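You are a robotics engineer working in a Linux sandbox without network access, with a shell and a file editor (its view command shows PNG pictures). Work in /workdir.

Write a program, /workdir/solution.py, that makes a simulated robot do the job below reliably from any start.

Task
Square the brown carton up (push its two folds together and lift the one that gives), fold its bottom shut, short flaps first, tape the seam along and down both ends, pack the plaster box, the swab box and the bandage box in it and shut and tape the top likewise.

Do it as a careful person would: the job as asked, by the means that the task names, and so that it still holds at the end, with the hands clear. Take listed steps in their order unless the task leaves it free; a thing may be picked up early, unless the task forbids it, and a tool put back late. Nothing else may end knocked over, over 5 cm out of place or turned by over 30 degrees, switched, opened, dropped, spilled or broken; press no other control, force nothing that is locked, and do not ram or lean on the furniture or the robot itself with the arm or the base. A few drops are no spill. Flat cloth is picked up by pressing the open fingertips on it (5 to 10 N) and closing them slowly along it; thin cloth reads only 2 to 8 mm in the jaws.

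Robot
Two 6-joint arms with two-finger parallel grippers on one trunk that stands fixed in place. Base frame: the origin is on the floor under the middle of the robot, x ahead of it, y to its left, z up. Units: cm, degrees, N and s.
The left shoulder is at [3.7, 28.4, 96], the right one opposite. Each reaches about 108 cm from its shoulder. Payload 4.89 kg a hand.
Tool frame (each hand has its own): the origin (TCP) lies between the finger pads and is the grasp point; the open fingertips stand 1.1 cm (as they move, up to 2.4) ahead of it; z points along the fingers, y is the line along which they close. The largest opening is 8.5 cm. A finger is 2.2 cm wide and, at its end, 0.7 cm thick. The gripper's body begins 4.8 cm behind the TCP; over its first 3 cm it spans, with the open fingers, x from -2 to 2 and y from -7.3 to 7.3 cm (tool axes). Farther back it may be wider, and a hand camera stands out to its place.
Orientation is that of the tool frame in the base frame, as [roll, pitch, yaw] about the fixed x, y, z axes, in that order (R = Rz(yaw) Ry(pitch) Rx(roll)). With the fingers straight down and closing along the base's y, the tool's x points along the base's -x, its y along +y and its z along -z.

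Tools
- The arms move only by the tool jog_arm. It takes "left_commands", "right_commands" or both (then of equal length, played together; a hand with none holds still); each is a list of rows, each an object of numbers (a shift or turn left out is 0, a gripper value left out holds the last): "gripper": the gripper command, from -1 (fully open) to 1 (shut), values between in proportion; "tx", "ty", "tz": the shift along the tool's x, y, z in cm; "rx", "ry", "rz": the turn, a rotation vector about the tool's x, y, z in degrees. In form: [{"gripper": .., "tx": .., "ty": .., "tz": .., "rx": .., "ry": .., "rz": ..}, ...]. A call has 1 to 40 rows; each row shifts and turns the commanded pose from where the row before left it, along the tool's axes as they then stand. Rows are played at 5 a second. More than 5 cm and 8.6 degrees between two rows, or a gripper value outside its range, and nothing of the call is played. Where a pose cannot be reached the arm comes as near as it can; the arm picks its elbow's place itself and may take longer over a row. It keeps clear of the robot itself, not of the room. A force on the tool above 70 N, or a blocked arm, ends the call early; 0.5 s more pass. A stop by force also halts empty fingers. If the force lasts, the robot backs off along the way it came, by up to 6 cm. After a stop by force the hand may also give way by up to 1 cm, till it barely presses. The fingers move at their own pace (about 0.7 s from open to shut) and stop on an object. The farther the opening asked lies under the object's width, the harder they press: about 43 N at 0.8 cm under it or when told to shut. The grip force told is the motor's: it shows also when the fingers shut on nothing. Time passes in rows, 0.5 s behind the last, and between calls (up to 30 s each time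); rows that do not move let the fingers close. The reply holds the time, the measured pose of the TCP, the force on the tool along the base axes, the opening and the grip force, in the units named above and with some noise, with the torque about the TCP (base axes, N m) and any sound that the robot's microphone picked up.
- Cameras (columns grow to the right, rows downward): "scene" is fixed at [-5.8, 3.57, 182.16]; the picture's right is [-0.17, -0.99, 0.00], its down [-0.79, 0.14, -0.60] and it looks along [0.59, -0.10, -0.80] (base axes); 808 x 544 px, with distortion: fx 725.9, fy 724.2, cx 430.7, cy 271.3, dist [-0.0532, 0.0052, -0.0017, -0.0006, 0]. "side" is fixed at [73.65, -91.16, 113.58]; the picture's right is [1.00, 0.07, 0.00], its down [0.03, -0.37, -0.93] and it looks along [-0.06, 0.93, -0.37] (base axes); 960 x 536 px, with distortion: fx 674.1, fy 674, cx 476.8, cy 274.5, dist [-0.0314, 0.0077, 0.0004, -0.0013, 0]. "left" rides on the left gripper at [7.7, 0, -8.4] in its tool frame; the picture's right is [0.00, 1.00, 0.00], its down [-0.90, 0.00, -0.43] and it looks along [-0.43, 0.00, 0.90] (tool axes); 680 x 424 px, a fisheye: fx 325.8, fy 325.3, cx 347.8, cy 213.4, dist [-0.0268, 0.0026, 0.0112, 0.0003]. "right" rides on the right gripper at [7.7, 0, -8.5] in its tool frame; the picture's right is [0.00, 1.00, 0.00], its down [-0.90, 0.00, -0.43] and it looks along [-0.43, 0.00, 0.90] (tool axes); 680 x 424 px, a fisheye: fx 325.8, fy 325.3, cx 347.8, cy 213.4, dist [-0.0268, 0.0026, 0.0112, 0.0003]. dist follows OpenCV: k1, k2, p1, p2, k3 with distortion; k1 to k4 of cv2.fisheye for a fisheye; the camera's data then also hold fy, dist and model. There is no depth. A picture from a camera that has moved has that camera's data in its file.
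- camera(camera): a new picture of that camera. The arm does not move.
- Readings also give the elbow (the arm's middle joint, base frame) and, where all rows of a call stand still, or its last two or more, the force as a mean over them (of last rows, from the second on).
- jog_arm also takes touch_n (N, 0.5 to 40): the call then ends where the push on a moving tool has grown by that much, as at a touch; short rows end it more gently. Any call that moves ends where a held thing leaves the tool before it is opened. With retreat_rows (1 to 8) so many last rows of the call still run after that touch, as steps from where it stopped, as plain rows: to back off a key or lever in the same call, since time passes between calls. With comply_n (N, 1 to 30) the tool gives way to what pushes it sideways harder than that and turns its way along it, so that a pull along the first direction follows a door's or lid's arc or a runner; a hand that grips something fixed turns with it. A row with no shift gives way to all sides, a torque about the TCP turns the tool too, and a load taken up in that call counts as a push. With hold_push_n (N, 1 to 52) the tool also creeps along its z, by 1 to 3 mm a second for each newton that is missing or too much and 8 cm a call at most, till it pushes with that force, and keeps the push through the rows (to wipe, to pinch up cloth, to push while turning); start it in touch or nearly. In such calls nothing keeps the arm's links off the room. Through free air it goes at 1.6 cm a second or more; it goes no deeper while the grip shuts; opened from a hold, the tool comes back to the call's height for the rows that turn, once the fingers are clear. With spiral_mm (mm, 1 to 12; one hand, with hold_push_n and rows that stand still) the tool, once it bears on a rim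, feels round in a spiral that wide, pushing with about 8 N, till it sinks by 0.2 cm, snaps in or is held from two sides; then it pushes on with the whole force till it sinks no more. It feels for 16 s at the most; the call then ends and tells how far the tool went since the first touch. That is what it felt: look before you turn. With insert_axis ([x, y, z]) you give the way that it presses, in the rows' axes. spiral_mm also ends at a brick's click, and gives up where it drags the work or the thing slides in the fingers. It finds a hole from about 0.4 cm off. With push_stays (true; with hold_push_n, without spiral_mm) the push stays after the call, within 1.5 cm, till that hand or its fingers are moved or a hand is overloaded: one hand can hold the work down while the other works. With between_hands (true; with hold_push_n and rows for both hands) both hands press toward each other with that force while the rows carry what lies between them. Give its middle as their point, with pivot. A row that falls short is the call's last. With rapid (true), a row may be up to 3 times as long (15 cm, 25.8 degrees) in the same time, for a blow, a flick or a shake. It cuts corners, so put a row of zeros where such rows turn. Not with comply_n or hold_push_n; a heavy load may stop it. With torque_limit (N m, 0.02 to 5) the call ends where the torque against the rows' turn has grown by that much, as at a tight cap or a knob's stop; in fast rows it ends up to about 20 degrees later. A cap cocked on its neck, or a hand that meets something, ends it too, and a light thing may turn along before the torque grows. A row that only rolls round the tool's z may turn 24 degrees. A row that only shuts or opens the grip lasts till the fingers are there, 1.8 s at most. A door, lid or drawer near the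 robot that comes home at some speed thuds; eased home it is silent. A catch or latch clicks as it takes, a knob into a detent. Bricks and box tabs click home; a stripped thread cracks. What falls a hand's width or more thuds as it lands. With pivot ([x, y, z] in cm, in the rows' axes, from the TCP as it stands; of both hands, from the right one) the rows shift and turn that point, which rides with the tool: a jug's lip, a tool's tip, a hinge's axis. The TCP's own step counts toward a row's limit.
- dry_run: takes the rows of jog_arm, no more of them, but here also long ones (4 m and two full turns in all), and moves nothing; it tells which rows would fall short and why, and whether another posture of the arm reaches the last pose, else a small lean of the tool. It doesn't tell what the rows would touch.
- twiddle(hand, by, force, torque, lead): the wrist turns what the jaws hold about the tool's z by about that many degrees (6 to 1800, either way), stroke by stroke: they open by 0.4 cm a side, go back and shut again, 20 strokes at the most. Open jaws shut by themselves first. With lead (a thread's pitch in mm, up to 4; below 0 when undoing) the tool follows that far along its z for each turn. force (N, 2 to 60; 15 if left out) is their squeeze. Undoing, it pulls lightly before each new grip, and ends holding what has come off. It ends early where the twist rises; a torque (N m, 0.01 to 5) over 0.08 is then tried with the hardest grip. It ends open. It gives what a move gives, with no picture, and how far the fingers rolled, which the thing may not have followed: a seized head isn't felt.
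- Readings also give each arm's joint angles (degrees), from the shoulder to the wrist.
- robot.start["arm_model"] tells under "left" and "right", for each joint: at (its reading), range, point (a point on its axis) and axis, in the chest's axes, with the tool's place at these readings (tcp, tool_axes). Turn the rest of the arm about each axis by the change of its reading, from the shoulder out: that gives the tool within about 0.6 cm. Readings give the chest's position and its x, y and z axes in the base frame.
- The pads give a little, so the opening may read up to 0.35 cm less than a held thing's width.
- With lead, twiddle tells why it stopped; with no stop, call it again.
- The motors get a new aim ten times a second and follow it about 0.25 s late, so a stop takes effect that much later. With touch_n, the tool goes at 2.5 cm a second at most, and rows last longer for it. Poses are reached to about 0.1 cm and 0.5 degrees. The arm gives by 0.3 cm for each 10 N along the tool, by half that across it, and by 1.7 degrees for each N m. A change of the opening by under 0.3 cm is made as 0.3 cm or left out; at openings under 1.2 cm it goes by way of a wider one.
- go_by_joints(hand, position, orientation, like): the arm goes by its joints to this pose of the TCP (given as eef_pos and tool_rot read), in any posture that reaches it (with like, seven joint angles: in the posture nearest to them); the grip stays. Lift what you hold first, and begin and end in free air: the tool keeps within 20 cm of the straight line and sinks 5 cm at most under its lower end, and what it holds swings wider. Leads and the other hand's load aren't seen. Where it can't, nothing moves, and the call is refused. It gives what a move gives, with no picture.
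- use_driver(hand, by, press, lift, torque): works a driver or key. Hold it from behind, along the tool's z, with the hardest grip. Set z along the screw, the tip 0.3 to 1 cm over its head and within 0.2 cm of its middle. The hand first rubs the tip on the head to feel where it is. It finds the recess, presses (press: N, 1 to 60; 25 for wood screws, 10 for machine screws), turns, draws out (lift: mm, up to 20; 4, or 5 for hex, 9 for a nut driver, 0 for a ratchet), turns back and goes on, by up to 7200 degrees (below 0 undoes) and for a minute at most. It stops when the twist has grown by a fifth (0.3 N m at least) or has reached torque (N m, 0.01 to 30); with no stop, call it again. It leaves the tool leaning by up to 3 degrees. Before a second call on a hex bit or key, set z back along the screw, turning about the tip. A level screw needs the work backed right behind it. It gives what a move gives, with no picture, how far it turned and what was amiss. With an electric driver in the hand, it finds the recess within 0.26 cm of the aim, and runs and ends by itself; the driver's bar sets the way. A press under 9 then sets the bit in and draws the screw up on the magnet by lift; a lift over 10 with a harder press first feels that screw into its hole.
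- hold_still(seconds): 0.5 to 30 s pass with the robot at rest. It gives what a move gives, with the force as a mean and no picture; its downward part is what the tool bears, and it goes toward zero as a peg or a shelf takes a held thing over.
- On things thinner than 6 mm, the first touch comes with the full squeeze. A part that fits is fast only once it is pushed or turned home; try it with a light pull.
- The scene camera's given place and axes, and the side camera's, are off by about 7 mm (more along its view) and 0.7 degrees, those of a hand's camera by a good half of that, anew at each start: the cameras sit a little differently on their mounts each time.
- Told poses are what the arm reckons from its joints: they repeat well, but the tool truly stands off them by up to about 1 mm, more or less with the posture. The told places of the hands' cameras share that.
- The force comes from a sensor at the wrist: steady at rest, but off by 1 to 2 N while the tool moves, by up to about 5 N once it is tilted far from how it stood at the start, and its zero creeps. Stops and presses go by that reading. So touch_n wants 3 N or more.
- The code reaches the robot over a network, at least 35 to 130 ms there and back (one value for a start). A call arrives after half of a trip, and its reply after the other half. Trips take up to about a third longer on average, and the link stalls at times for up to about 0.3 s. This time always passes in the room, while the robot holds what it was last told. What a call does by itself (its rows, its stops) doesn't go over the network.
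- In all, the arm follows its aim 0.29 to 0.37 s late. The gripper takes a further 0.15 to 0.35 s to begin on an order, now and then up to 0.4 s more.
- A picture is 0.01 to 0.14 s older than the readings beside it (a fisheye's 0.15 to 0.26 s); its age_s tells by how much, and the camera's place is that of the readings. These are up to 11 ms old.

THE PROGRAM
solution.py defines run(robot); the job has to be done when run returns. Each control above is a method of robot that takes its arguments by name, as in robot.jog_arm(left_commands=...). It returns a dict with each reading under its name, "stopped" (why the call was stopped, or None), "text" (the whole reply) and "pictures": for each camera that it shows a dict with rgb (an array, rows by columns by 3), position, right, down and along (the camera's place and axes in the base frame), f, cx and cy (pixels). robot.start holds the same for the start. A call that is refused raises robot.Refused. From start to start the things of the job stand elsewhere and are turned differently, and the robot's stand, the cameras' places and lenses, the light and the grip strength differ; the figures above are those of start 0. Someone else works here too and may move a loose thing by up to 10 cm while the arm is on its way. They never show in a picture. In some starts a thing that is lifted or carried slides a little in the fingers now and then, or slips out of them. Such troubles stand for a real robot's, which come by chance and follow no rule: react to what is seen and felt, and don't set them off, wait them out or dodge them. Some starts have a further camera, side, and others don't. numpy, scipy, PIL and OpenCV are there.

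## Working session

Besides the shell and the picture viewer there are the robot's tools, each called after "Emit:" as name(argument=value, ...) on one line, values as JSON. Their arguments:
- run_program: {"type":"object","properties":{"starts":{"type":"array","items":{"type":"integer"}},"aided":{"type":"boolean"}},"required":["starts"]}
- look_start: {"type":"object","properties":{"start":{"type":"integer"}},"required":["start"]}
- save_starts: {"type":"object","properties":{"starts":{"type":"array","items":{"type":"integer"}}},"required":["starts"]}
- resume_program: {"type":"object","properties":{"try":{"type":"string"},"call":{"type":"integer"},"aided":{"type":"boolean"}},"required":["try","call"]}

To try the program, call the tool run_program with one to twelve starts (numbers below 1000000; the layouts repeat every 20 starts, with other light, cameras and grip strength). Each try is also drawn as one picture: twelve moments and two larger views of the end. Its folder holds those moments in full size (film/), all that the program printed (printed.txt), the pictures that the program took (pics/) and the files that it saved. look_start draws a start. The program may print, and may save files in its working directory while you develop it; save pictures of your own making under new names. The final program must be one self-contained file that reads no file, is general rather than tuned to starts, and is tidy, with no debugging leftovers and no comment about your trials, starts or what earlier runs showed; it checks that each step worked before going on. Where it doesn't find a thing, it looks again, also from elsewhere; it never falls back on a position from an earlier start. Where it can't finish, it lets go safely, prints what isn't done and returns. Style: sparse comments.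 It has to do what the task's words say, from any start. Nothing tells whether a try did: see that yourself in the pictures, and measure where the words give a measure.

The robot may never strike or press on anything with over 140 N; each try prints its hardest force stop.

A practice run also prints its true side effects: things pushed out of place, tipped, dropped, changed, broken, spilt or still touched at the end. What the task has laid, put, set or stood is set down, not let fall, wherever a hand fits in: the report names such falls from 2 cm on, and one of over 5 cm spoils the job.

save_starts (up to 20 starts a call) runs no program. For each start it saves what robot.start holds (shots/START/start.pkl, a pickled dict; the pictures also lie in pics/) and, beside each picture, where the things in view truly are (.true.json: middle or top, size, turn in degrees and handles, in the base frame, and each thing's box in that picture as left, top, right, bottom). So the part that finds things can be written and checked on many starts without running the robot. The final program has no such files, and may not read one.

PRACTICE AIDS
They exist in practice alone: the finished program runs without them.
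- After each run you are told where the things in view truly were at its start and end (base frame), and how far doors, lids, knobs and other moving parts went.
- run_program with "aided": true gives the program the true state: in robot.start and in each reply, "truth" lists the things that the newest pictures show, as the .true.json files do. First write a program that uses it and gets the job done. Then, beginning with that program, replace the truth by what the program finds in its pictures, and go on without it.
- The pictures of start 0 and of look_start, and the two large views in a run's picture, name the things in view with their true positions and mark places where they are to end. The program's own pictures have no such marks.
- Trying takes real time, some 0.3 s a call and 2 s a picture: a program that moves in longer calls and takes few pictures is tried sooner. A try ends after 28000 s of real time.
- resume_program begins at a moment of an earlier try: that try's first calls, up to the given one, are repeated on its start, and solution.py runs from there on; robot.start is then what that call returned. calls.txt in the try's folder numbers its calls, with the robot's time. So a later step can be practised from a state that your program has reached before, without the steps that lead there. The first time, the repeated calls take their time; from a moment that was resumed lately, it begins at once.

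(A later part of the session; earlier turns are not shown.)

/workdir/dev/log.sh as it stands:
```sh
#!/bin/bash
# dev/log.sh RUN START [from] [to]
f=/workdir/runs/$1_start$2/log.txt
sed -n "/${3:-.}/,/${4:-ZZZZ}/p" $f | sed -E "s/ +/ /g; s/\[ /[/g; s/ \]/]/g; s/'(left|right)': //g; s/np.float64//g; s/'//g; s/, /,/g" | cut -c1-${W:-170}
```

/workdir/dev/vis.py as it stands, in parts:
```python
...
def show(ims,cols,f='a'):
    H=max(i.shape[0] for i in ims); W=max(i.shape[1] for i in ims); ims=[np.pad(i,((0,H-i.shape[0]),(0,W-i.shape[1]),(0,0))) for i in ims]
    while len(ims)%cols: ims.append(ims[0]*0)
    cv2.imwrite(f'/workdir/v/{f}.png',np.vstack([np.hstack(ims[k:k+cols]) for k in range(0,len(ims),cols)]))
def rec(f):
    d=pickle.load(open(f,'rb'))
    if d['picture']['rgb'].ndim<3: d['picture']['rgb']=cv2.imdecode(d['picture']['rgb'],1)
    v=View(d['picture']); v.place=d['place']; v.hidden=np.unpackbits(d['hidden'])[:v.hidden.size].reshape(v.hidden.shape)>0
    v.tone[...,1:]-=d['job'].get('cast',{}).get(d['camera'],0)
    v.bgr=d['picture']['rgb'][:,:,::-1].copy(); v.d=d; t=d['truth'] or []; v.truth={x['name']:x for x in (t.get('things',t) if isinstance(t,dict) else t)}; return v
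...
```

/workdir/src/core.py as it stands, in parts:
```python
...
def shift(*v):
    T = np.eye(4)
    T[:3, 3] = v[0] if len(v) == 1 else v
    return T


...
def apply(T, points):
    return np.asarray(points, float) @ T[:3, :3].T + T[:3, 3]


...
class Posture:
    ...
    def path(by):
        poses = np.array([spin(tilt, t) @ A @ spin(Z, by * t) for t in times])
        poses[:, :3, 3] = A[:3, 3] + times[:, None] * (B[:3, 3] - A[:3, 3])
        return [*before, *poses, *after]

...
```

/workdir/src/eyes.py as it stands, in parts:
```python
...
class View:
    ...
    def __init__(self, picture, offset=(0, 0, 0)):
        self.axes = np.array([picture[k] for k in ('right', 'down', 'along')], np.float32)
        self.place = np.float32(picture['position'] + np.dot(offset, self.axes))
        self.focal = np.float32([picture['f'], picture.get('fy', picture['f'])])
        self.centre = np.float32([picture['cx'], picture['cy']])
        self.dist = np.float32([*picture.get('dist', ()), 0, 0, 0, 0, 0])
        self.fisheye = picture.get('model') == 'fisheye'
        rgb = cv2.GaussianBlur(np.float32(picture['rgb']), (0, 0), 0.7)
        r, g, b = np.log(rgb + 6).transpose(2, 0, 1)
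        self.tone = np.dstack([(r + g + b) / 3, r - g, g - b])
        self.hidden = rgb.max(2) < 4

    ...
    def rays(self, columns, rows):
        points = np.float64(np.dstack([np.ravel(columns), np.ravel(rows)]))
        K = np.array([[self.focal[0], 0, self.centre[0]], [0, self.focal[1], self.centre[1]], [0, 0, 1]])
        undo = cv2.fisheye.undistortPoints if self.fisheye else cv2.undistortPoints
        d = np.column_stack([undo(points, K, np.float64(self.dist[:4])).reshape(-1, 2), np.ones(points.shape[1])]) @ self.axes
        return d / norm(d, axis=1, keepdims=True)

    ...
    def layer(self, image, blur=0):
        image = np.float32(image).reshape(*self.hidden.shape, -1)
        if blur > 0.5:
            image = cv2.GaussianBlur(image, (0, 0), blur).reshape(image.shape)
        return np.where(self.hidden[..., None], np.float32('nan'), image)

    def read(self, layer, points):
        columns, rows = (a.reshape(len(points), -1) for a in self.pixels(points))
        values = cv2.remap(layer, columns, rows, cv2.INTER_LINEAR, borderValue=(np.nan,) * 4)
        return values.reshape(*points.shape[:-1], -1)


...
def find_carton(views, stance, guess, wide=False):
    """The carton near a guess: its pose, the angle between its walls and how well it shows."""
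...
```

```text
truly, parts that move: brown carton front bottom flap turns from 90 (shut) to 0 (open) degrees: 0 at the start, 0 to 90.9 on the way, 50.6 at the end; brown carton left bottom flap turns from 90 (shut) to 0 (open) degrees: 0 at the start, 0 to 100.2 on the way, 87.7 at the end; brown carton back bottom flap turns from 90 (shut) to 0 (open) degrees: 0 at the start, 0 to 0 on the way, 0 at the end; brown carton left wall turns from 90 (shut) to 0 (open) degrees: 2 at the start, 2 to 134.3 on the way, 89 at the end; brown carton right bottom flap turns from 90 (shut) to 0 (open) degrees: -0 at the start, -0 to 99.2 on the way, 86.3 at the end; brown carton back wall turns from 90 (shut) to 0 (open) degrees: 178 at the start, 45.7 to 178 on the way, 91 at the end; brown carton right wall turns from 90 (shut) to 0 (open) degrees: 2 at the start, 2 to 134.3 on the way, 89 at the end; brown carton left top flap turns from 90 (shut) to 0 (open) degrees: 0 at the start, 0 to 0 on the way, -0 at the end
Stopped: the flaps do not stay shut. Not done: shut and tape its bottom, turn it over, pack the plaster box, pack the swab box, pack the bandage box, shut and tape its top.
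330.4 standing

start 213: the program ran to its end; ended at 587 s after 219 calls; force stops 0; side effects: none; picture: runs/053_start213/film.png
truly, at the start (base frame, cm): brown carton middle [65.0, -7.1, 72.2], turned -45.0 degrees; plaster box middle [42.1, 6.0, 73.6], turned -45.0 degrees; brown carton inside top [62.0, -10.1, 79.8], turned -45.0 degrees; swab box middle [48.8, 12.7, 73.9], turned -45.0 degrees; bandage box middle [58.8, 17.6, 73.8], turned 11.0 degrees; brown carton left bottom flap middle [56.7, -10.5, 72.8], turned to 0.0 degrees (shut 90.0, open 0.0); brown carton front bottom flap middle [58.9, -13.2, 72.2], turned to 0.0 degrees (shut 90.0, open 0.0); brown carton back bottom flap middle [69.5, -23.8, 73.1], turned to 0.0 degrees (shut 90.0, open 0.0); brown carton left wall middle [62.5, -4.6, 72.8], turned to 2.0 degrees (shut 90.0, open 0.0); brown carton right bottom flap middle [72.3, -26.0, 72.4], turned to -0.0 degrees (shut 90.0, open 0.0); brown carton back wall middle [75.6, -17.7, 73.1], turned to 178.0 degrees (shut 90.0, open 0.0); brown carton right wall middle [78.1, -20.2, 72.4], turned to 2.0 degrees (shut 90.0, open 0.0); brown carton left top flap middle [68.4, 1.2, 72.8], turned to 0.0 degrees (shut 90.0, open 0.0); brown carton front top flap middle [71.1, -1.0, 72.2], turned to 0.0 degrees (shut 90.0, open 0.0); brown carton back top flap middle [81.7, -11.6, 73.1], turned to 0.0 degrees (shut 90.0, open 0.0); brown carton right top flap middle [83.9, -14.4, 72.4], turned to -0.0 degrees (shut 90.0, open 0.0)
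truly, at the end (base frame, cm): brown carton middle [67.0, -5.3, 77.0], turned -43.0 degrees; plaster box middle [65.4, -14.7, 74.3], turned -42.0 degrees; brown carton inside top [61.8, -11.0, 72.8], turned -43.0 degrees; swab box middle [58.2, -7.8, 74.6], turned 139.0 degrees; bandage box middle [65.1, -14.2, 77.7], turned -42.0 degrees; brown carton right top flap middle [67.3, -16.2, 81.4], turned to 90.0 degrees (shut 90.0, open 0.0); brown carton left top flap middle [56.6, -6.1, 81.4], turned to 90.0 degrees (shut 90.0, open 0.0); brown carton left wall middle [53.7, -3.6, 77.0], turned to 88.2 degrees (shut 90.0, open 0.0); brown carton right wall middle [70.1, -18.7, 77.0], turned to 88.2 degrees (shut 90.0, open 0.0); brown carton back top flap middle [59.5, -14.1, 81.8], turned to 90.0 degrees (shut 90.0, open 0.0); brown carton front top flap middle [64.4, -8.1, 81.8], turned to 90.3 degrees (shut 90.0, open 0.0); brown carton right bottom flap middle [67.3, -16.2, 72.5], turned to 89.7 degrees (shut 90.0, open 0.0); brown carton left bottom flap middle [56.6, -6.1, 72.5], turned to 89.7 degrees (shut 90.0, open 0.0); brown carton back wall middle [56.9, -16.9, 77.0], turned to 91.8 degrees (shut 90.0, open 0.0); red tape gun middle [96.1, -33.1, 74.9], turned 44.0 degrees; brown carton back bottom flap middle [59.5, -14.1, 72.2], turned to 90.0 degrees (shut 90.0, open 0.0)
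truly, parts that move: brown carton left bottom flap turns from 90 (shut) to 0 (open) degrees: 0 at the start, 0 to 99.9 on the way, 89.7 at the end; brown carton front bottom flap turns from 90 (shut) to 0 (open) degrees: 0 at the start, -1.4 to 90.8 on the way, 90 at the end; brown carton back bottom flap turns from 90 (shut) to 0 (open) degrees: 0 at the start, -2.3 to 90.3 on the way, 90 at the end; brown carton left wall turns from 90 (shut) to 0 (open) degrees: 2 at the start, 2 to 134.6 on the way, 88.2 at the end; brown carton right bottom flap turns from 90 (shut) to 0 (open) degrees: -0 at the start, -0 to 97 on the way, 89.7 at the end; brown carton back wall turns from 90 (shut) to 0 (open) degrees: 178 at the start, 45.4 to 178 on the way, 91.8 at the end; brown carton right wall turns from 90 (shut) to 0 (open) degrees: 2 at the start, 2 to 134.6 on the way, 88.2 at the end; brown carton left top flap turns from 90 (shut) to 0 (open) degrees: 0 at the start, 0 to 97.5 on the way, 90 at the end
The carton is packed, and taped at both ends.
586.4 shut

start 214: the program ran to its end; ended at 623 s after 222 calls; force stops 0; side effects: none; picture: runs/053_start214/film.png
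truly, at the start (base frame, cm): brown carton middle [69.5, -17.9, 72.2], turned -37.0 degrees; plaster box middle [42.3, 2.2, 73.6], turned -38.0 degrees; brown carton inside top [66.9, -21.3, 79.8], turned -37.0 degrees; swab box middle [54.7, 7.8, 73.9], turned 117.0 degrees; bandage box middle [65.1, 14.0, 73.8], turned 121.0 degrees; brown carton left bottom flap middle [61.7, -22.4, 72.8], turned to 0.0 degrees (shut 90.0, open 0.0); brown carton front bottom flap middle [64.3, -24.9, 72.2], turned to 0.0 degrees (shut 90.0, open 0.0); brown carton left wall middle [66.7, -15.8, 72.8], turned to 2.0 degrees (shut 90.0, open 0.0); brown carton back bottom flap middle [76.3, -33.8, 73.1], turned to 0.0 degrees (shut 90.0, open 0.0); brown carton right bottom flap middle [79.4, -35.6, 72.4], turned to -0.0 degrees (shut 90.0, open 0.0); brown carton back wall middle [81.5, -26.9, 73.1], turned to 178.0 degrees (shut 90.0, open 0.0); brown carton left top flap middle [71.6, -9.2, 72.8], turned to 0.0 degrees (shut 90.0, open 0.0); brown carton right wall middle [84.3, -29.0, 72.4], turned to 2.0 degrees (shut 90.0, open 0.0); brown carton front top flap middle [74.6, -11.0, 72.2], turned to 0.0 degrees (shut 90.0, open 0.0); brown carton back top flap middle [86.6, -20.0, 73.1], turned to 0.0 degrees (shut 90.0, open 0.0); brown carton right top flap middle [89.2, -22.4, 72.4], turned to -0.0 degrees (shut 90.0, open 0.0)
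truly, at the end (base frame, cm): brown carton middle [68.1, -7.4, 77.0], turned -45.0 degrees; plaster box middle [66.4, -16.5, 74.3], turned -45.0 degrees; brown carton inside top [62.6, -12.7, 72.8], turned -45.0 degrees; swab box middle [59.2, -9.4, 74.6], turned -46.0 degrees; bandage box middle [66.1, -16.3, 77.7], turned 135.0 degrees; brown carton right top flap middle [67.8, -18.1, 81.4], turned to 90.0 degrees (shut 90.0, open 0.0); brown carton left top flap middle [57.6, -7.6, 81.4], turned to 90.0 degrees (shut 90.0, open 0.0); brown carton right wall middle [70.6, -20.8, 77.0], turned to 88.9 degrees (shut 90.0, open 0.0); brown carton left wall middle [54.9, -4.9, 77.0], turned to 88.9 degrees (shut 90.0, open 0.0); brown carton back top flap middle [60.1, -15.7, 81.8], turned to 90.1 degrees (shut 90.0, open 0.0); brown carton front top flap middle [65.4, -10.0, 81.8], turned to 90.3 degrees (shut 90.0, open 0.0); brown carton right bottom flap middle [67.8, -18.1, 72.5], turned to 89.7 degrees (shut 90.0, open 0.0); brown carton left bottom flap middle [57.6, -7.6, 72.5], turned to 89.7 degrees (shut 90.0, open 0.0); brown carton back wall middle [57.3, -18.3, 77.0], turned to 91.1 degrees (shut 90.0, open 0.0); brown carton back bottom flap middle [60.1, -15.7, 72.2], turned to 90.0 degrees (shut 90.0, open 0.0); brown carton front bottom flap middle [65.4, -10.0, 72.2], turned to 90.0 degrees (shut 90.0, open 0.0)
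truly, parts that move: brown carton left bottom flap turns from 90 (shut) to 0 (open) degrees: 0 at the start, 0 to 101.1 on the way, 89.7 at the end; brown carton front bottom flap turns from 90 (shut) to 0 (open) degrees: 0 at the start, -1.4 to 90.6 on the way, 90 at the end; brown carton left wall turns from 90 (shut) to 0 (open) degrees: 2 at the start, 2 to 134.8 on the way, 88.9 at the end; brown carton back bottom flap turns from 90 (shut) to 0 (open) degrees: 0 at the start, -1.5 to 90.3 on the way, 90 at the end; brown carton right bottom flap turns from 90 (shut) to 0 (open) degrees: -0 at the start, -0 to 93.6 on the way, 89.7 at the end; brown carton back wall turns from 90 (shut) to 0 (open) degrees: 178 at the start, 45.2 to 178 on the way, 91.1 at the end; brown carton left top flap turns from 90 (shut) to 0 (open) degrees: 0 at the start, 0 to 97.4 on the way, 90 at the end; brown carton right wall turns from 90 (shut) to 0 (open) degrees: 2 at the start, 2 to 134.8 on the way, 88.9 at the end
The carton is packed, and taped at both ends.
622.9 shut

start 215: the program ran to its end; ended at 520 s after 201 calls; force stops 0; side effects: none; picture: runs/053_start215/film.png
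truly, at the start (base frame, cm): brown carton middle [77.5, -16.9, 72.2], turned -53.0 degrees; plaster box middle [51.9, 0.7, 73.6], turned 175.0 degrees; brown carton inside top [74.2, -19.5, 79.8], turned -53.0 degrees; swab box middle [56.8, 11.8, 73.9], turned -46.0 degrees; bandage box middle [69.6, 14.1, 73.8], turned 120.0 degrees; brown carton front bottom flap middle [70.6, -22.2, 72.2], turned to 0.0 degrees (shut 90.0, open 0.0); brown carton left bottom flap middle [68.8, -19.1, 72.8], turned to 0.0 degrees (shut 90.0, open 0.0); brown carton back bottom flap middle [79.7, -34.1, 73.1], turned to 0.0 degrees (shut 90.0, open 0.0); brown carton right bottom flap middle [82.1, -36.7, 72.4], turned to -0.0 degrees (shut 90.0, open 0.0); brown carton left wall middle [75.4, -14.1, 72.8], turned to 2.0 degrees (shut 90.0, open 0.0); brown carton back wall middle [86.6, -28.9, 73.1], turned to 178.0 degrees (shut 90.0, open 0.0); brown carton right wall middle [88.7, -31.7, 72.4], turned to 2.0 degrees (shut 90.0, open 0.0)
truly, at the end (base frame, cm): brown carton middle [65.6, -21.3, 72.2], turned -38.0 degrees; plaster box middle [51.9, 0.7, 73.6], turned 175.0 degrees; brown carton inside top [62.9, -24.6, 79.8], turned -38.0 degrees; swab box middle [56.8, 11.8, 73.9], turned -46.0 degrees; bandage box middle [69.6, 14.1, 73.8], turned 120.0 degrees; brown carton back wall middle [66.1, -21.7, 87.5], turned to 92.5 degrees (shut 90.0, open 0.0); brown carton back top flap middle [71.4, -14.9, 87.5], turned to 1.1 degrees (shut 90.0, open 0.0); brown carton back bottom flap middle [63.0, -25.5, 83.7], turned to 89.5 degrees (shut 90.0, open 0.0); brown carton left top flap middle [62.2, -8.1, 79.9], turned to 1.3 degrees (shut 90.0, open 0.0); brown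 carton right wall middle [74.6, -28.4, 79.9], turned to 87.5 degrees (shut 90.0, open 0.0); brown carton right bottom flap middle [68.8, -29.5, 80.0], turned to 89.7 degrees (shut 90.0, open 0.0); brown carton left wall middle [57.0, -14.5, 79.9], turned to 87.5 degrees (shut 90.0, open 0.0); brown carton right top flap middle [79.6, -21.9, 79.8], turned to 1.4 degrees (shut 90.0, open 0.0); brown carton left bottom flap middle [57.3, -20.4, 79.7], turned to 89.7 degrees (shut 90.0, open 0.0); brown carton front bottom flap middle [62.6, -25.1, 76.0], turned to 89.8 degrees (shut 90.0, open 0.0)
truly, parts that move: brown carton front bottom flap turns from 90 (shut) to 0 (open) degrees: 0 at the start, -1.5 to 90.6 on the way, 89.8 at the end; brown carton left bottom flap turns from 90 (shut) to 0 (open) degrees: 0 at the start, 0 to 99.6 on the way, 89.7 at the end; brown carton back bottom flap turns from 90 (shut) to 0 (open) degrees: 0 at the start, -1.5 to 90.3 on the way, 89.5 at the end; brown carton right bottom flap turns from 90 (shut) to 0 (open) degrees: -0 at the start, -0 to 97.4 on the way, 89.7 at the end; brown carton left wall turns from 90 (shut) to 0 (open) degrees: 2 at the start, 2 to 134.8 on the way, 87.5 at the end; brown carton back wall turns from 90 (shut) to 0 (open) degrees: 178 at the start, 45.2 to 178 on the way, 92.5 at the end; brown carton right wall turns from 90 (shut) to 0 (open) degrees: 2 at the start, 2 to 134.8 on the way, 87.5 at the end; brown carton right top flap turns from 90 (shut) to 0 (open) degrees: -0 at the start, -0 to 12.8 on the way, 1.4 at the end
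Stopped: the carton does not turn over. Not done: turn it over, pack the plaster box, pack the swab box, pack the bandage box, shut and tape its top.
519.6 lying

start 217: the program ran to its end; ended at 633 s after 224 calls; force stops 0; side effects: none; picture: runs/053_start217/film.png
truly, at the start (base frame, cm): brown carton middle [65.9, -0.8, 72.2], turned -29.0 degrees; plaster box middle [47.0, 14.1, 73.6], turned 133.0 degrees; brown carton inside top [63.9, -4.5, 79.8], turned -29.0 degrees; swab box middle [56.0, 19.3, 73.9], turned -48.0 degrees; bandage box middle [57.7, 33.7, 73.8], turned 83.0 degrees; brown carton back bottom flap middle [74.8, -15.7, 73.1], turned to 0.0 degrees (shut 90.0, open 0.0); brown carton front bottom flap middle [61.7, -8.4, 72.2], turned to 0.0 degrees (shut 90.0, open 0.0); brown carton left bottom flap middle [58.8, -6.3, 72.8], turned to 0.0 degrees (shut 90.0, open 0.0); brown carton right bottom flap middle [78.0, -17.1, 72.4], turned to -0.0 degrees (shut 90.0, open 0.0); brown carton back wall middle [79.0, -8.2, 73.1], turned to 178.0 degrees (shut 90.0, open 0.0); brown carton left wall middle [62.9, 0.9, 72.8], turned to 2.0 degrees (shut 90.0, open 0.0); brown carton right wall middle [82.1, -10.0, 72.4], turned to 2.0 degrees (shut 90.0, open 0.0); brown carton back top flap middle [83.2, -0.7, 73.1], turned to 0.0 degrees (shut 90.0, open 0.0); brown carton front top flap middle [70.2, 6.7, 72.2], turned to 0.0 degrees (shut 90.0, open 0.0); brown carton left top flap middle [66.9, 8.1, 72.8], turned to 0.0 degrees (shut 90.0, open 0.0); brown carton right top flap middle [86.1, -2.8, 72.4], turned to -0.0 degrees (shut 90.0, open 0.0)
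truly, at the end (base frame, cm): brown carton middle [70.2, 6.8, 77.0], turned -32.0 degrees; plaster box middle [70.8, -2.6, 74.3], turned 149.0 degrees; brown carton inside top [66.1, 0.3, 72.8], turned -32.0 degrees; swab box middle [62.1, 3.2, 74.6], turned 148.0 degrees; bandage box middle [70.4, -2.1, 77.7], turned -32.0 degrees; brown carton left top flap middle [60.0, 4.2, 81.4], turned to 90.0 degrees (shut 90.0, open 0.0); brown carton left wall middle [56.7, 6.2, 77.0], turned to 89.1 degrees (shut 90.0, open 0.0); brown carton back top flap middle [64.2, -3.1, 81.8], turned to 90.0 degrees (shut 90.0, open 0.0); brown carton right top flap middle [72.4, -3.7, 81.4], turned to 90.0 degrees (shut 90.0, open 0.0); brown carton front top flap middle [68.2, 3.6, 81.8], turned to 90.3 degrees (shut 90.0, open 0.0); brown carton right wall middle [75.7, -5.7, 77.0], turned to 89.1 degrees (shut 90.0, open 0.0); brown carton left bottom flap middle [60.0, 4.2, 72.5], turned to 89.7 degrees (shut 90.0, open 0.0); brown carton back wall middle [62.2, -6.3, 77.0], turned to 90.9 degrees (shut 90.0, open 0.0); brown carton back bottom flap middle [64.2, -3.1, 72.2], turned to 90.0 degrees (shut 90.0, open 0.0); brown carton right bottom flap middle [72.4, -3.7, 72.5], turned to 89.7 degrees (shut 90.0, open 0.0); brown carton front bottom flap middle [68.2, 3.6, 72.2], turned to 90.0 degrees (shut 90.0, open 0.0)
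truly, parts that move: brown carton back bottom flap turns from 90 (shut) to 0 (open) degrees: 0 at the start, 0 to 90.3 on the way, 90 at the end; brown carton front bottom flap turns from 90 (shut) to 0 (open) degrees: 0 at the start, 0 to 90.7 on the way, 90 at the end; brown carton left bottom flap turns from 90 (shut) to 0 (open) degrees: 0 at the start, 0 to 99.5 on the way, 89.7 at the end; brown carton right bottom flap turns from 90 (shut) to 0 (open) degrees: -0 at the start, -0 to 98.2 on the way, 89.7 at the end; brown carton back wall turns from 90 (shut) to 0 (open) degrees: 178 at the start, 45.5 to 178 on the way, 90.9 at the end; brown carton left wall turns from 90 (shut) to 0 (open) degrees: 2 at the start, 2 to 134.5 on the way, 89.1 at the end; brown carton right wall turns from 90 (shut) to 0 (open) degrees: 2 at the start, 2 to 134.5 on the way, 89.1 at the end; brown carton back top flap turns from 90 (shut) to 0 (open) degrees: 0 at the start, -34 to 90.3 on the way, 90 at the end
The carton is packed, and taped at both ends.
632.8 shut

start 219: the program ran to its end; ended at 634 s after 228 calls; force stops 0; side effects: none; picture: runs/053_start219/film.png
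truly, at the start (base frame, cm): brown carton middle [73.1, -19.6, 72.2], turned -39.0 degrees; plaster box middle [44.0, 1.6, 73.6], turned -109.0 degrees; brown carton inside top [70.5, -22.9, 79.8], turned -39.0 degrees; swab box middle [52.5, 8.1, 73.9], turned -39.0 degrees; bandage box middle [61.9, 16.1, 73.8], turned -72.0 degrees; brown carton back bottom flap middle [79.4, -35.7, 73.1], turned to 0.0 degrees (shut 90.0, open 0.0); brown carton front bottom flap middle [67.7, -26.4, 72.2], turned to 0.0 degrees (shut 90.0, open 0.0); brown carton right bottom flap middle [82.4, -37.6, 72.4], turned to -0.0 degrees (shut 90.0, open 0.0); brown carton left bottom flap middle [65.2, -23.9, 72.8], turned to 0.0 degrees (shut 90.0, open 0.0); brown carton back wall middle [84.8, -29.0, 73.1], turned to 178.0 degrees (shut 90.0, open 0.0); brown carton right wall middle [87.6, -31.2, 72.4], turned to 2.0 degrees (shut 90.0, open 0.0); brown carton left wall middle [70.4, -17.4, 72.8], turned to 2.0 degrees (shut 90.0, open 0.0); carton leaflet middle [89.5, 1.9, 85.3], turned -45.0 degrees; brown carton back top flap middle [90.2, -22.2, 73.1], turned to 0.0 degrees (shut 90.0, open 0.0); brown carton right top flap middle [92.7, -24.7, 72.4], turned to -0.0 degrees (shut 90.0, open 0.0); brown carton front top flap middle [78.5, -12.9, 72.2], turned to 0.0 degrees (shut 90.0, open 0.0)
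truly, at the end (base frame, cm): brown carton middle [66.8, -6.7, 77.0], turned -43.0 degrees; plaster box middle [65.0, -15.9, 74.3], turned -43.0 degrees; brown carton inside top [61.6, -12.3, 72.8], turned -43.0 degrees; swab box middle [57.6, -9.2, 74.6], turned 139.0 degrees; bandage box middle [64.5, -15.4, 77.7], turned -42.0 degrees; brown carton left top flap middle [56.4, -7.4, 81.4], turned to 90.0 degrees (shut 90.0, open 0.0); brown carton right top flap middle [67.1, -17.5, 81.4], turned to 90.0 degrees (shut 90.0, open 0.0); brown carton left wall middle [53.5, -4.8, 77.0], turned to 88.6 degrees (shut 90.0, open 0.0); brown carton right wall middle [69.9, -20.0, 77.0], turned to 88.6 degrees (shut 90.0, open 0.0); brown carton back top flap middle [59.2, -15.4, 81.8], turned to 90.1 degrees (shut 90.0, open 0.0); brown carton front top flap middle [64.2, -9.5, 81.8], turned to 90.3 degrees (shut 90.0, open 0.0); brown carton left bottom flap middle [56.4, -7.4, 72.5], turned to 89.7 degrees (shut 90.0, open 0.0); brown carton right bottom flap middle [67.1, -17.5, 72.5], turned to 89.7 degrees (shut 90.0, open 0.0); brown carton back wall middle [56.6, -18.2, 77.0], turned to 91.4 degrees (shut 90.0, open 0.0); brown carton back bottom flap middle [59.2, -15.4, 72.2], turned to 90.0 degrees (shut 90.0, open 0.0); brown carton front bottom flap middle [64.2, -9.5, 72.2], turned to 90.0 degrees (shut 90.0, open 0.0)
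truly, parts that move: brown carton back bottom flap turns from 90 (shut) to 0 (open) degrees: 0 at the start, -1.5 to 90.3 on the way, 90 at the end; brown carton front bottom flap turns from 90 (shut) to 0 (open) degrees: 0 at the start, -1.4 to 90.6 on the way, 90 at the end; brown carton right bottom flap turns from 90 (shut) to 0 (open) degrees: -0 at the start, -0 to 94 on the way, 89.7 at the end; brown carton left bottom flap turns from 90 (shut) to 0 (open) degrees: 0 at the start, 0 to 101.3 on the way, 89.7 at the end; brown carton back wall turns from 90 (shut) to 0 (open) degrees: 178 at the start, 45.4 to 178 on the way, 91.4 at the end; brown carton right wall turns from 90 (shut) to 0 (open) degrees: 2 at the start, 2 to 134.6 on the way, 88.6 at the end; brown carton left wall turns from 90 (shut) to 0 (open) degrees: 2 at the start, 2 to 134.6 on the way, 88.6 at the end; brown carton back top flap turns from 90 (shut) to 0 (open) degrees: 0 at the start, -40.4 to 90.6 on the way, 90.1 at the end
The carton is packed, and taped at both ends.
633.7 shut
```

```bash
cd /workdir; W=200 dev/log.sh 053 209 "PLACE" | head -32; echo ======; W=200 dev/log.sh 053 215 "PLACE" | grep -v "^plan look" | sed -n '1p;/tape gun down/,$p' | head -40
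```

```text
PLACE 0.25 [-5. -20.] 0
push 0.46 7.7
[turned 10.7] t=132.8 | l [-7.71 0.66 13.46] F [-8.7 0.1 3.1] g 5.13 | r [18.7 -5.23 13.7] F [12.6 -4.2 2.1] g 0.0
SEE #13 carton at [-5. -19.8] -1 [(standing,0.59),(tube,0.0)] standing 90 
plan fold the short flaps 0.26 {(1,0),(1,35,15)}
[short flaps 4.6] t=157.4 | l [-0.17 3.17 17.2] F [0.3 -0.4 4.3] g 8.56 | r [13.2 2.64 29.63] F [1.8 -2. 0.4] g 0.0
[front flap 3.1 11.6] t=167.2 | l [-0.19 3.05 17.16] F [0.1 -2.3 3.7] g 8.53 | r [4.25 -4.66 19.71] F [1.2 1.5 9.9] g 0.0
[TROUBLE out of reach] t=168.8 | l [-0.36 3.11 24.38] F [0.1 -0.5 0.1] g 8.53 | r [4.28 -4.74 19.73] F [0.4 -1.3 10.9] g 0.0
SEE #15 carton at [-4.5 -19.] 1 [(standing,0.45),(capped,0.52)] capped 90 
plan fold the short flaps 0.13 {(1,0),(1,35,25)}
[short flaps 4.3] t=191.3 | l [-0.37 3.27 17.1] F [-0. -0.4 4.] g 8.53 | r [13.13 2.38 29.65] F [2. -2.4 0.2] g 0.0
[front flap 4.2 13.2] t=206.4 | l [-0.37 3.17 17.08] F [0.3 -2.6 3.5] g 8.53 | r [4.29 -4.67 19.68] F [0.9 2. 12.] g 0.0
[TROUBLE out of reach] t=207.8 | l [-0.57 3.26 23.44] F [0.2 -0.9 -0.1] g 8.53 | r [4.3 -4.73 19.73] F [0.3 -0.5 12.9] g 0.0
SEE #17 carton at [-4.2 -19.5] 1 [(standing,0.45),(capped,0.53)] capped 90 
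plan fold the short flaps 0.03 {(1,0),(1,35,25)}
[short flaps 4.3] t=230.3 | l [-0.29 3.12 17.11] F [-1.3 -0.1 4.3] g 8.53 | r [13.03 2.43 29.75] F [2.1 -1.9 -0.2] g 0.0
[front flap 3.6 14.1] t=245.6 | l [-0.29 3.02 17.07] F [-0.7 -1.8 3.2] g 8.53 | r [4.33 -4.8 19.68] F [0.2 1.3 12.4] g 0.0
[TROUBLE out of reach] t=247.0 | l [-0.43 3.03 21.84] F [0.5 -0.8 -0.8] g 8.53 | r [4.35 -4.84 19.72] F [-0.3 -0.4 13.4] g 0.0
SEE #19 carton at [-4.4 -19.8] -0 [(standing,0.45),(capped,0.53)] capped 90 
plan fold the short flaps 0.09 {(1,0),(1,35,15)}
[short flaps 5.1] t=269.7 | l [-0.24 3.24 17.09] F [-1.5 0.2 5.2] g 8.53 | r [13.36 2.77 29.73] F [2. -1.4 0.3] g 0.0
[front flap 3.5 14.3] t=281.3 | l [-0.24 3.14 17.09] F [-0.4 -2.1 3.6] g 8.53 | r [4.24 -4.78 19.68] F [0.5 1.8 12.7] g 0.0
[TROUBLE out of reach] t=282.7 | l [-0.41 3.23 22.77] F [-0.1 0.3 0.] g 8.53 | r [4.25 -4.85 19.72] F [-0.1 -0.6 13.9] g 0.0
SEE #21 carton at [-4.1 -19.8] -0 [(standing,0.44),(capped,0.53)] capped 90 
plan fold the short flaps -0.02 {(1,0),(1,35,15)}
[short flaps 3.5] t=305.4 | l [-0.18 3.12 17.08] F [-1.5 -1.2 3.8] g 8.53 | r [13.3 2.75 29.73] F [2.3 -1.4 0.3] g 0.0
[front flap 3.7 15.1] t=317.0 | l [-0.17 3.03 17.1] F [-0.4 -3. 3.2] g 8.53 | r [4.3 -4.78 19.68] F [0.8 1.8 12.9] g 0.0
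[TROUBLE out of reach] t=318.2 | l [-0.32 3.15 21.01] F [-0.1 -0.4 0.2] g 8.53 | r [4.32 -4.84 19.72] F [0.1 -0.1 13.9] g 0.0
SEE #23 carton at [-3.8 -19.5] -1 [(standing,0.43),(capped,0.52)] capped 90 
[failed] t=325.5 | l [-18.89 -2.04 41.87] F [0.7 -0.1 -0.7] g 8.53 | r [14.36 -8.06 43.05] F [1.9 -0.9 0.3] g 8.53
FAILED
======
PLACE 0.4 [-8. -20.2] 0
[tape gun down] t=272.3 stopped in row 6 (right hand): the force on the tool changed by as much as was asked; the commanded pose now lies on the rows line,as far along as the tool got | l [-5.23 6.51 
SEE #22 carton at [-7.6 -20.] -2 [(capped,0.55)] capped 90 
TAPE [0.27 0.27 0.25 0.4 0.41 0.41 0.4 0.41 0.41 0.41 0.41 0.41 0.24 0.23 0.24]
push 0.43 7.4
[turned 4.9] t=306.4 | l [-13.65 -0.33 8.58] F [-5.6 -2.7 0.5] g 5.08 | r [13.54 -0.44 9.21] F [4.9 1.8 2.5] g 0.0
SEE #24 carton at [-7.6 -24.4] 1 [(lying,0.45),(capped,0.46)] capped 90 
push 0.42 8.4
[turned 6.8] t=334.7 | l [-13.72 4.81 8.75] F [-7.8 -0.3 5.1] g 5.17 | r [13.42 3.33 9.19] F [6.3 0.7 3.5] g 0.0
SEE #26 carton at [-7.5 -24.8] -1 [(lying,0.4),(capped,0.53)] capped 90 
push 0.72 7.3
[turned 5.9] t=365.6 | l [-13.58 4.67 8.6] F [-6.2 -2.3 1.8] g 5.08 | r [12.75 4.02 9.03] F [6.1 1.5 0.4] g 0.0
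SEE #28 carton at [-8. -20.8] -2 [(lying,0.47),(capped,0.42)] lying 90 
push 0.69 7.8
[turned 2.7] t=399.2 | l [-13. 0.9 6.24] F [-3.4 -1.3 2.8] g 5.08 | r [13.31 0.11 6.32] F [2.2 1.3 1.3] g 0.0
[TROUBLE the carton has slipped] t=401.1 | l [-16.07 0.65 10.15] F [0.3 -2. -0.2] g 5.04 | r [16.35 -0.79 10.21] F [-0.1 0.2 -1.3] g 0.0
SEE #30 carton at [-8.2 -21.5] 5 [(open,0.42),(lying,0.46)] lying 90 
push 0.94 9.1
[turned 3.5] t=437.4 | l [-12.41 2.96 6.16] F [-4.2 -1.3 3.1] g 5.08 | r [13.26 -0.62 6.31] F [3.6 1.1 1.5] g 0.0
SEE #32 carton at [-8.1 -22.1] 7 [(open,0.41),(lying,0.47)] lying 90 
push 0.65 7.5
[turned 2.7] t=472.5 | l [-12.41 4.21 6.37] F [-3.3 -1. 3.] g 5.08 | r [13.35 -0.57 6.42] F [2.2 1.9 1.4] g 0.0
[TROUBLE the carton has slipped] t=474.4 | l [-15.89 0.83 10.2] F [0.3 -2.3 0.1] g 5.04 | r [16.38 -0.81 10.36] F [-0.1 1.3 -0.9] g 0.0
SEE #34 carton at [-8.1 -21.9] 6 [(open,0.43),(lying,0.47)] lying 90 
push 0.72 7.5
[turned 3.0] t=507.5 | l [-12.52 3.48 6.23] F [-4.8 -1.1 3.4] g 5.08 | r [13.49 -0.38 6.5] F [3.4 1.5 2.1] g 0.0
SEE #36 carton at [-8.1 -21.1] 7 [(open,0.41),(lying,0.46)] lying 90 
[failed] t=515.0 | l [-18.37 1.47 34.67] F [-0.7 -0.8 0.] g 8.53 | r [13.66 -8.74 36.01] F [0.1 1.1 -0.5] g 8.48
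FAILED
```

```bash
cd /workdir; W=230 dev/log.sh 053 203 "shut " | head -40; for s in 204 205 207 208 213 214 217 219; do echo $s; grep -h -E "TROUBLE|DROPPED|^short|^route" runs/053_start$s/log.txt | cut -c1-110; grep -h TAPE runs/053_start$s/log.txt | tr -s ' ' | cut -c1-120; done
```

```text
[shut 0.11] t=175.5 | l [-4.07 -0.2 18.79] F [0.5 -0.6 19.6] g 8.72 | r [6.74 -8.17 24.42] F [0.5 0.5 -0.5] g 0.0
SEE #15 carton at [-7.1 -13.5] 44 [(capped,0.55)] capped 90 
SEE #15 carton at [-6.8 -13.8] 46 0 seam 0 
SEE #16 red tape gun at [33.8 -4.4] 81 1.0 
plan take the gun -0.63 {(1.5,),None}
plan take the gun -0.63 {(1.5,),None}
plan take the gun -0.07 {(1.5,),None}
plan take the gun -1.87 {(1.5,),None}
plan take the gun -1.2 {(1.5,),None}
plan take the gun 0.51 {(1.5,),None}
SEE #17 red tape gun at [33.7 -4.4] 81 1.0 
SEE #18 red tape gun at [33.5 -4.7] 82 1.0 
SEE #19 red tape gun at [34.7 -2.] 82 1.0 
plan take the gun 0.56 {(1.5,),None}
SEE #20 red tape gun at [34.5 -2.6] 81 1.0 
[gun] t=226.1 | l [-5.61 -0.06 18.77] F [0.3 -0.4 18.8] g 8.72 | r [34.57 -25.87 7.84] F [1.2 0.3 -4.1] g 2.21
route -0.26
HELD 1.3 0.63
[gun ready] t=232.0 | l [-5.61 -0.06 18.77] F [0.2 -0.2 19.4] g 8.72 | r [14.49 0. 38.63] F [1.1 0.3 -4.7] g 2.21
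plan hold the carton from behind 0.09 {((-30,40),-5,30),(-48,)}
[wall 12.25 1.25 7.9N [11.89 0.04 -4.5]] t=238.9 rip | l [-5.66 -0.07 18.77] F [-1.3 -0.2 19.1] g 8.72 | r [11.3 0.01 31.78] F [9.3 1.3 -4.2] g 2.24
[rolled [9.79 0.08 1.29]] t=244.6 rip rip | l [-5.65 -0.04 18.75] F [1.1 -1.6 19.] g 8.72 | r [10.09 -0.01 37.58] F [0.5 2.3 6.9] g 2.21
[rolled [7.04 -0.07 1.28]] t=246.4 rip | l [-5.65 -0.04 18.75] F [0.8 -0.2 18.7] g 8.72 | r [6.84 0.01 37.57] F [3.1 1.1 6.3] g 2.21
[braced] t=255.8 | l [-5.61 6.43 19.79] F [-4.6 -2.6 19.9] g 0.0 | r [6.83 0.02 37.57] F [2.4 0.9 6.] g 2.21
[rolled [-10.7 0. 1.23]] t=263.5 rip rip rip rip rip | l [-5.61 6.48 19.79] F [-4.2 -1. 19.1] g 0.0 | r [-19.14 0.06 35.56] F [2.8 0.9 6.1] g 2.21
[wall -12.72 1.25 8.7N [-12.14 0.06 -0.59]] t=271.3 rip | l [-5.47 6.46 19.8] F [1.3 -1.5 18.9] g 0.0 | r [-24.3 0.11 31.35] F [-6.8 1.1 -3.5] g 2.27
[down [-11.81 0.02 -5.98]] t=273.8 rip | l [-5.46 6.47 19.8] F [2. -1.5 19.] g 0.0 | r [-24.06 0.07 25.89] F [-6.4 0.1 -2.9] g 2.37
[TROUBLE out of reach] t=275.8 snap | l [-5.47 6.47 19.8] F [1.3 -1.4 19.6] g 0.0 | r [-27.24 0.06 26.77] F [2.1 1.2 -3.5] g 2.21
route -1.01
short time: 280.6
left_eef_pos: [41.52,-7.91,100.92]
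left_tool_rot: [173.6,45.2,71.6]
left_ft_force: [-1.9,0.3,-0.3]
left_ft_torque: [-0.09,-0.19,0.16]
left_finger_gap: 0.0
left_grasp_force: 24.8
le
route -1.01
short time: 281.7
left_eef_pos: [41.52,-7.91,100.92]
204
TAPE [0.26 0.24 0.25 0.42 0.42 0.43 0.43 0.42 0.43 0.43 0.43 0.44 0.26 0.25 0.25]
TAPE [0.26 0.25 0.26 0.41 0.41 0.41 0.42 0.42 0.42 0.43 0.43 0.43 0.27 0.25 0.25]
205
TAPE [0.25 0.25 0.23 0.41 0.41 0.41 0.42 0.42 0.42 0.42 0.42 0.42 0.24 0.25 0.23]
TAPE [0.26 0.25 0.25 0.4 0.41 0.41 0.41 0.41 0.42 0.42 0.41 0.41 0.23 0.22 0.21]
207
TAPE [0.25 0.24 0.23 0.41 0.41 0.41 0.42 0.41 0.42 0.41 0.41 0.41 0.25 0.24 0.22]
TAPE [0.27 0.25 0.25 0.42 0.41 0.41 0.41 0.4 0.39 0.37 0.34 0.3 0.19 0.16 0.18]
208
TAPE [0.26 0.27 0.24 0.5 0.41 0.41 0.4 0.4 0.41 0.41 0.41 0.4 0.23 0.24 0.23]
TAPE [0.24 0.24 0.24 0.4 0.4 0.41 0.41 0.41 0.42 0.42 0.42 0.4 0.28 0.25 0.26]
213
TAPE [0.24 0.25 0.26 0.41 0.41 0.42 0.42 0.43 0.43 0.43 0.43 0.43 0.23 0.24 0.24]
TAPE [0.26 0.25 0.22 0.41 0.41 0.41 0.42 0.43 0.43 0.43 0.43 0.41 0.25 0.25 0.24]
214
TAPE [0.27 0.27 0.24 0.42 0.42 0.42 0.42 0.42 0.42 0.43 0.43 0.43 0.24 0.25 0.26]
TAPE [0.25 0.25 0.22 0.41 0.41 0.42 0.42 0.42 0.42 0.43 0.43 0.43 0.26 0.26 0.24]
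217
TAPE [0.28 0.28 0.27 0.43 0.43 0.42 0.42 0.42 0.42 0.42 0.42 0.39 0.24 0.24 0.27]
TAPE [ 0.09 0.07 0.07 0.02 0.04 0.02 0.05 0.05 0.04 0.03 0.03 0.04 -0.02 -0. 0.07]
TAPE [0.22 0.21 0.21 0.42 0.42 0.43 0.42 0.42 0.42 0.42 0.42 0.37 0.27 0.22 0.21]
219
TAPE [0.26 0.26 0.24 0.41 0.41 0.41 0.42 0.42 0.42 0.42 0.43 0.43 0.26 0.25 0.25]
TAPE [0.26 0.25 0.24 0.42 0.41 0.41 0.42 0.42 0.42 0.42 0.42 0.43 0.26 0.25 0.24]
```

```bash
cd /workdir; tail -12 runs/053_start203/calls.txt | cut -c1-200; grep -v -E "^(left|right)_|^le$|^short" runs/053_start203/log.txt | tail -12 | tr -s ' ' | cut -c1-170; grep -h -o -E "\('(lying|open)', [0-9.]+\), \('(capped|lying)', [0-9.]+\)" runs/047_*/log.txt runs/053_*/log.txt | tr -d "'(), " | tr '\n' ' '
cat > /tmp/a.py <<'E'
exec(open('/workdir/dev/vis.py').read())
show([cv2.resize(rec(f'runs/053_start215/view_{k:03d}.pkl').bgr,None,fx=.8,fy=.8) for k in (21,22,23,24,25,26)],2)
E
python3 /tmp/a.py
```

```text
100 281.7 s jog_arm
101 282.9 s jog_arm
102 284.1 s jog_arm
103 285.2 s jog_arm
104 286.4 s jog_arm
105 287.5 s jog_arm
106 288.6 s jog_arm
107 290.6 s jog_arm
108 299.3 s jog_arm
109 306.1 s jog_arm
110 308.4 s jog_arm
111 310.4 s jog_arm
route -1.01
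lef
route -1.01
route -1.01
[failed] t=284.1 | l [-5.47 6.39 28.96] F [-1.7 -1.3 -0.2] g 0.0 | r [-27.32 0.28 42.07] F [ 1.7 1.2 -4.2] g 2.21
FAILED
route -1.01
route -1.01
route -1.01
lef
route -1.01
[TROUBLE out of reach] t=288.6 | l [-5.47 6.39 28.96] F [-2.1 -1.6 -0.4] g 0.0 | r [-27.32 0.28 42.07] F [ 1.7 1.1 -4.2] g 2.21
lying0.48capped0.46 open0.6lying0.46 lying0.49capped0.44 open0.6lying0.47 lying0.49capped0.43 open0.57lying0.48 lying0.53capped0.45 open0.59lying0.49 lying0.5capped0.44 open0.59lying0.49 lying0.52capped0.45 open0.57lying0.5 lying0.45capped0.46 lying0.4capped0.53 lying0.47capped0.42 open0.42lying0.46 open0.41lying0.47 open0.43lying0.47 open0.41lying0.46 lying0.51capped0.42 open0.56lying0.48 lying0.53capped0.42 open0.62lying0.5 
```

View /workdir/v/a.png

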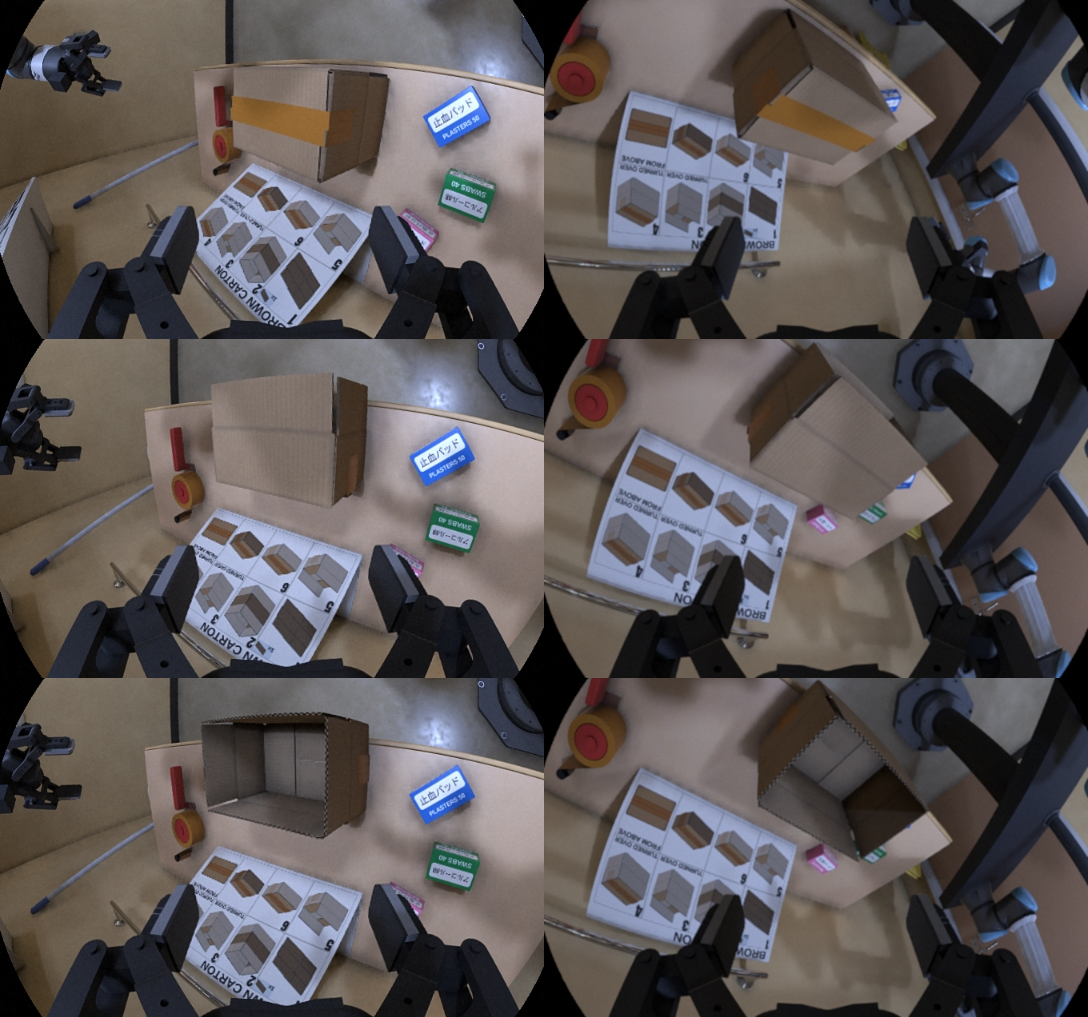

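```bash
cd /workdir; cat > /tmp/a.py <<'E'
exec(open('/workdir/dev/vis.py').read())
import re,os
cases=[]
for f in sorted(glob.glob('runs/04[137]_start*/log.txt')+glob.glob('runs/053_start*/log.txt')):
    seen=set()
    for k,st in re.findall(r'SEE #(\d+) carton at .*\] (lying|open|capped) 90',open(f).read()):
        if st!='capped' or 1: cases.append((os.path.dirname(f),int(k),st))
out=[]
for d,k,st in cases:
    vs=[rec(f'{d}/view_{i:03d}.pkl') for i in (k-1,k)]
    if [v.d['camera'] for v in vs]!=['left','right']: continue
    j=vs[1].d['job']; guess=shift(0,0,j['table'][2,3]-j['middle'][2,3])@j['middle']
    T,_,s=find_carton(vs,'lying',guess)
    pts=apply(T,[[(u,v,15.7) for u in np.linspace(-9,9,10)] for v in np.linspace(-10,3,8)])
    val=np.array([v.read(v.layer(v.tone,1.5),pts) for v in vs])
    col=np.nanmax(np.nanstd(val[...,2],axis=(1,2))); light=np.nanmax(np.nanstd(val[...,0],axis=(1,2))); dif=np.nanstd(val[0,...,0]-val[1,...,0])
    out.append((st,d[5:],k,round(s,2),round(col,3),round(light,3),round(dif,3),round(np.isfinite(val).mean(),2)))
pickle.dump(out,open('/tmp/out.pkl','wb'))
for st in ('lying','open','capped'):
    a=np.array([o[3:] for o in out if o[0]==st],float); print(st,len(a)); 
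    for c in (0,1,2,3,4): print('   ',np.sort(a[:,c])[[0,1,2,len(a)//2,-3,-2,-1]].round(3).tolist())
print([o for o in out if '215' in o[1]])
E
time python3 /tmp/a.py 2>&1 | sed 's/np.float32//g; s/np.float64//g'
```

```text
lying 31
    [0.45, 0.46, 0.46, 0.5, 0.53, 0.54, 0.55]
    [0.007, 0.007, 0.007, 0.008, 0.01, 0.01, 0.01]
    [0.03, 0.032, 0.038, 0.059, 0.079, 0.08, 0.08]
    [0.006, 0.009, 0.009, 0.013, 0.02, 0.021, 0.036]
    [1.0, 1.0, 1.0, 1.0, 1.0, 1.0, 1.0]
open 26
    [0.46, 0.46, 0.47, 0.49, 0.5, 0.51, 0.51]
    [0.097, 0.115, 0.13, 0.149, 0.16, 0.162, 0.163]
    [0.441, 0.446, 0.459, 0.504, 0.539, 0.554, 0.619]
    [0.499, 0.5, 0.52, 0.601, 0.647, 0.647, 0.659]
    [0.99, 1.0, 1.0, 1.0, 1.0, 1.0, 1.0]
capped 34
    [0.4, 0.41, 0.41, 0.44, 0.47, 0.47, 0.47]
    [0.01, 0.051, 0.053, 0.26, 0.28, 0.284, 0.29]
    [0.068, 0.127, 0.141, 0.255, 0.619, 0.623, 0.624]
    [0.012, 0.048, 0.05, 0.216, 0.718, 0.73, 0.76]
    [0.98, 0.98, 0.99, 1.0, 1.0, 1.0, 1.0]
[('capped', '053_start215', 22, (0.43), (0.269), (0.141), (0.126), (1.0)), ('capped', '053_start215', 24, (0.45), (0.01), (0.068), (0.012), (1.0)), ('capped', '053_start215', 26, (0.4), (0.135), (0.462), (0.519), (1.0)), ('lying', '053_start215', 28, (0.47), (0.009), (0.079), (0.013), (1.0)), ('lying', '053_start215', 30, (0.46), (0.01), (0.079), (0.011), (1.0)), ('lying', '053_start215', 32, (0.47), (0.009), (0.08), (0.009), (1.0)), ('lying', '053_start215', 34, (0.47), (0.01), (0.08), (0.01), (1.0)), ('lying', '053_start215', 36, (0.46), (0.01), (0.079), (0.011), (1.0))]
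real	1m41.033s
user	1m35.018s
sys	0m9.379s
```

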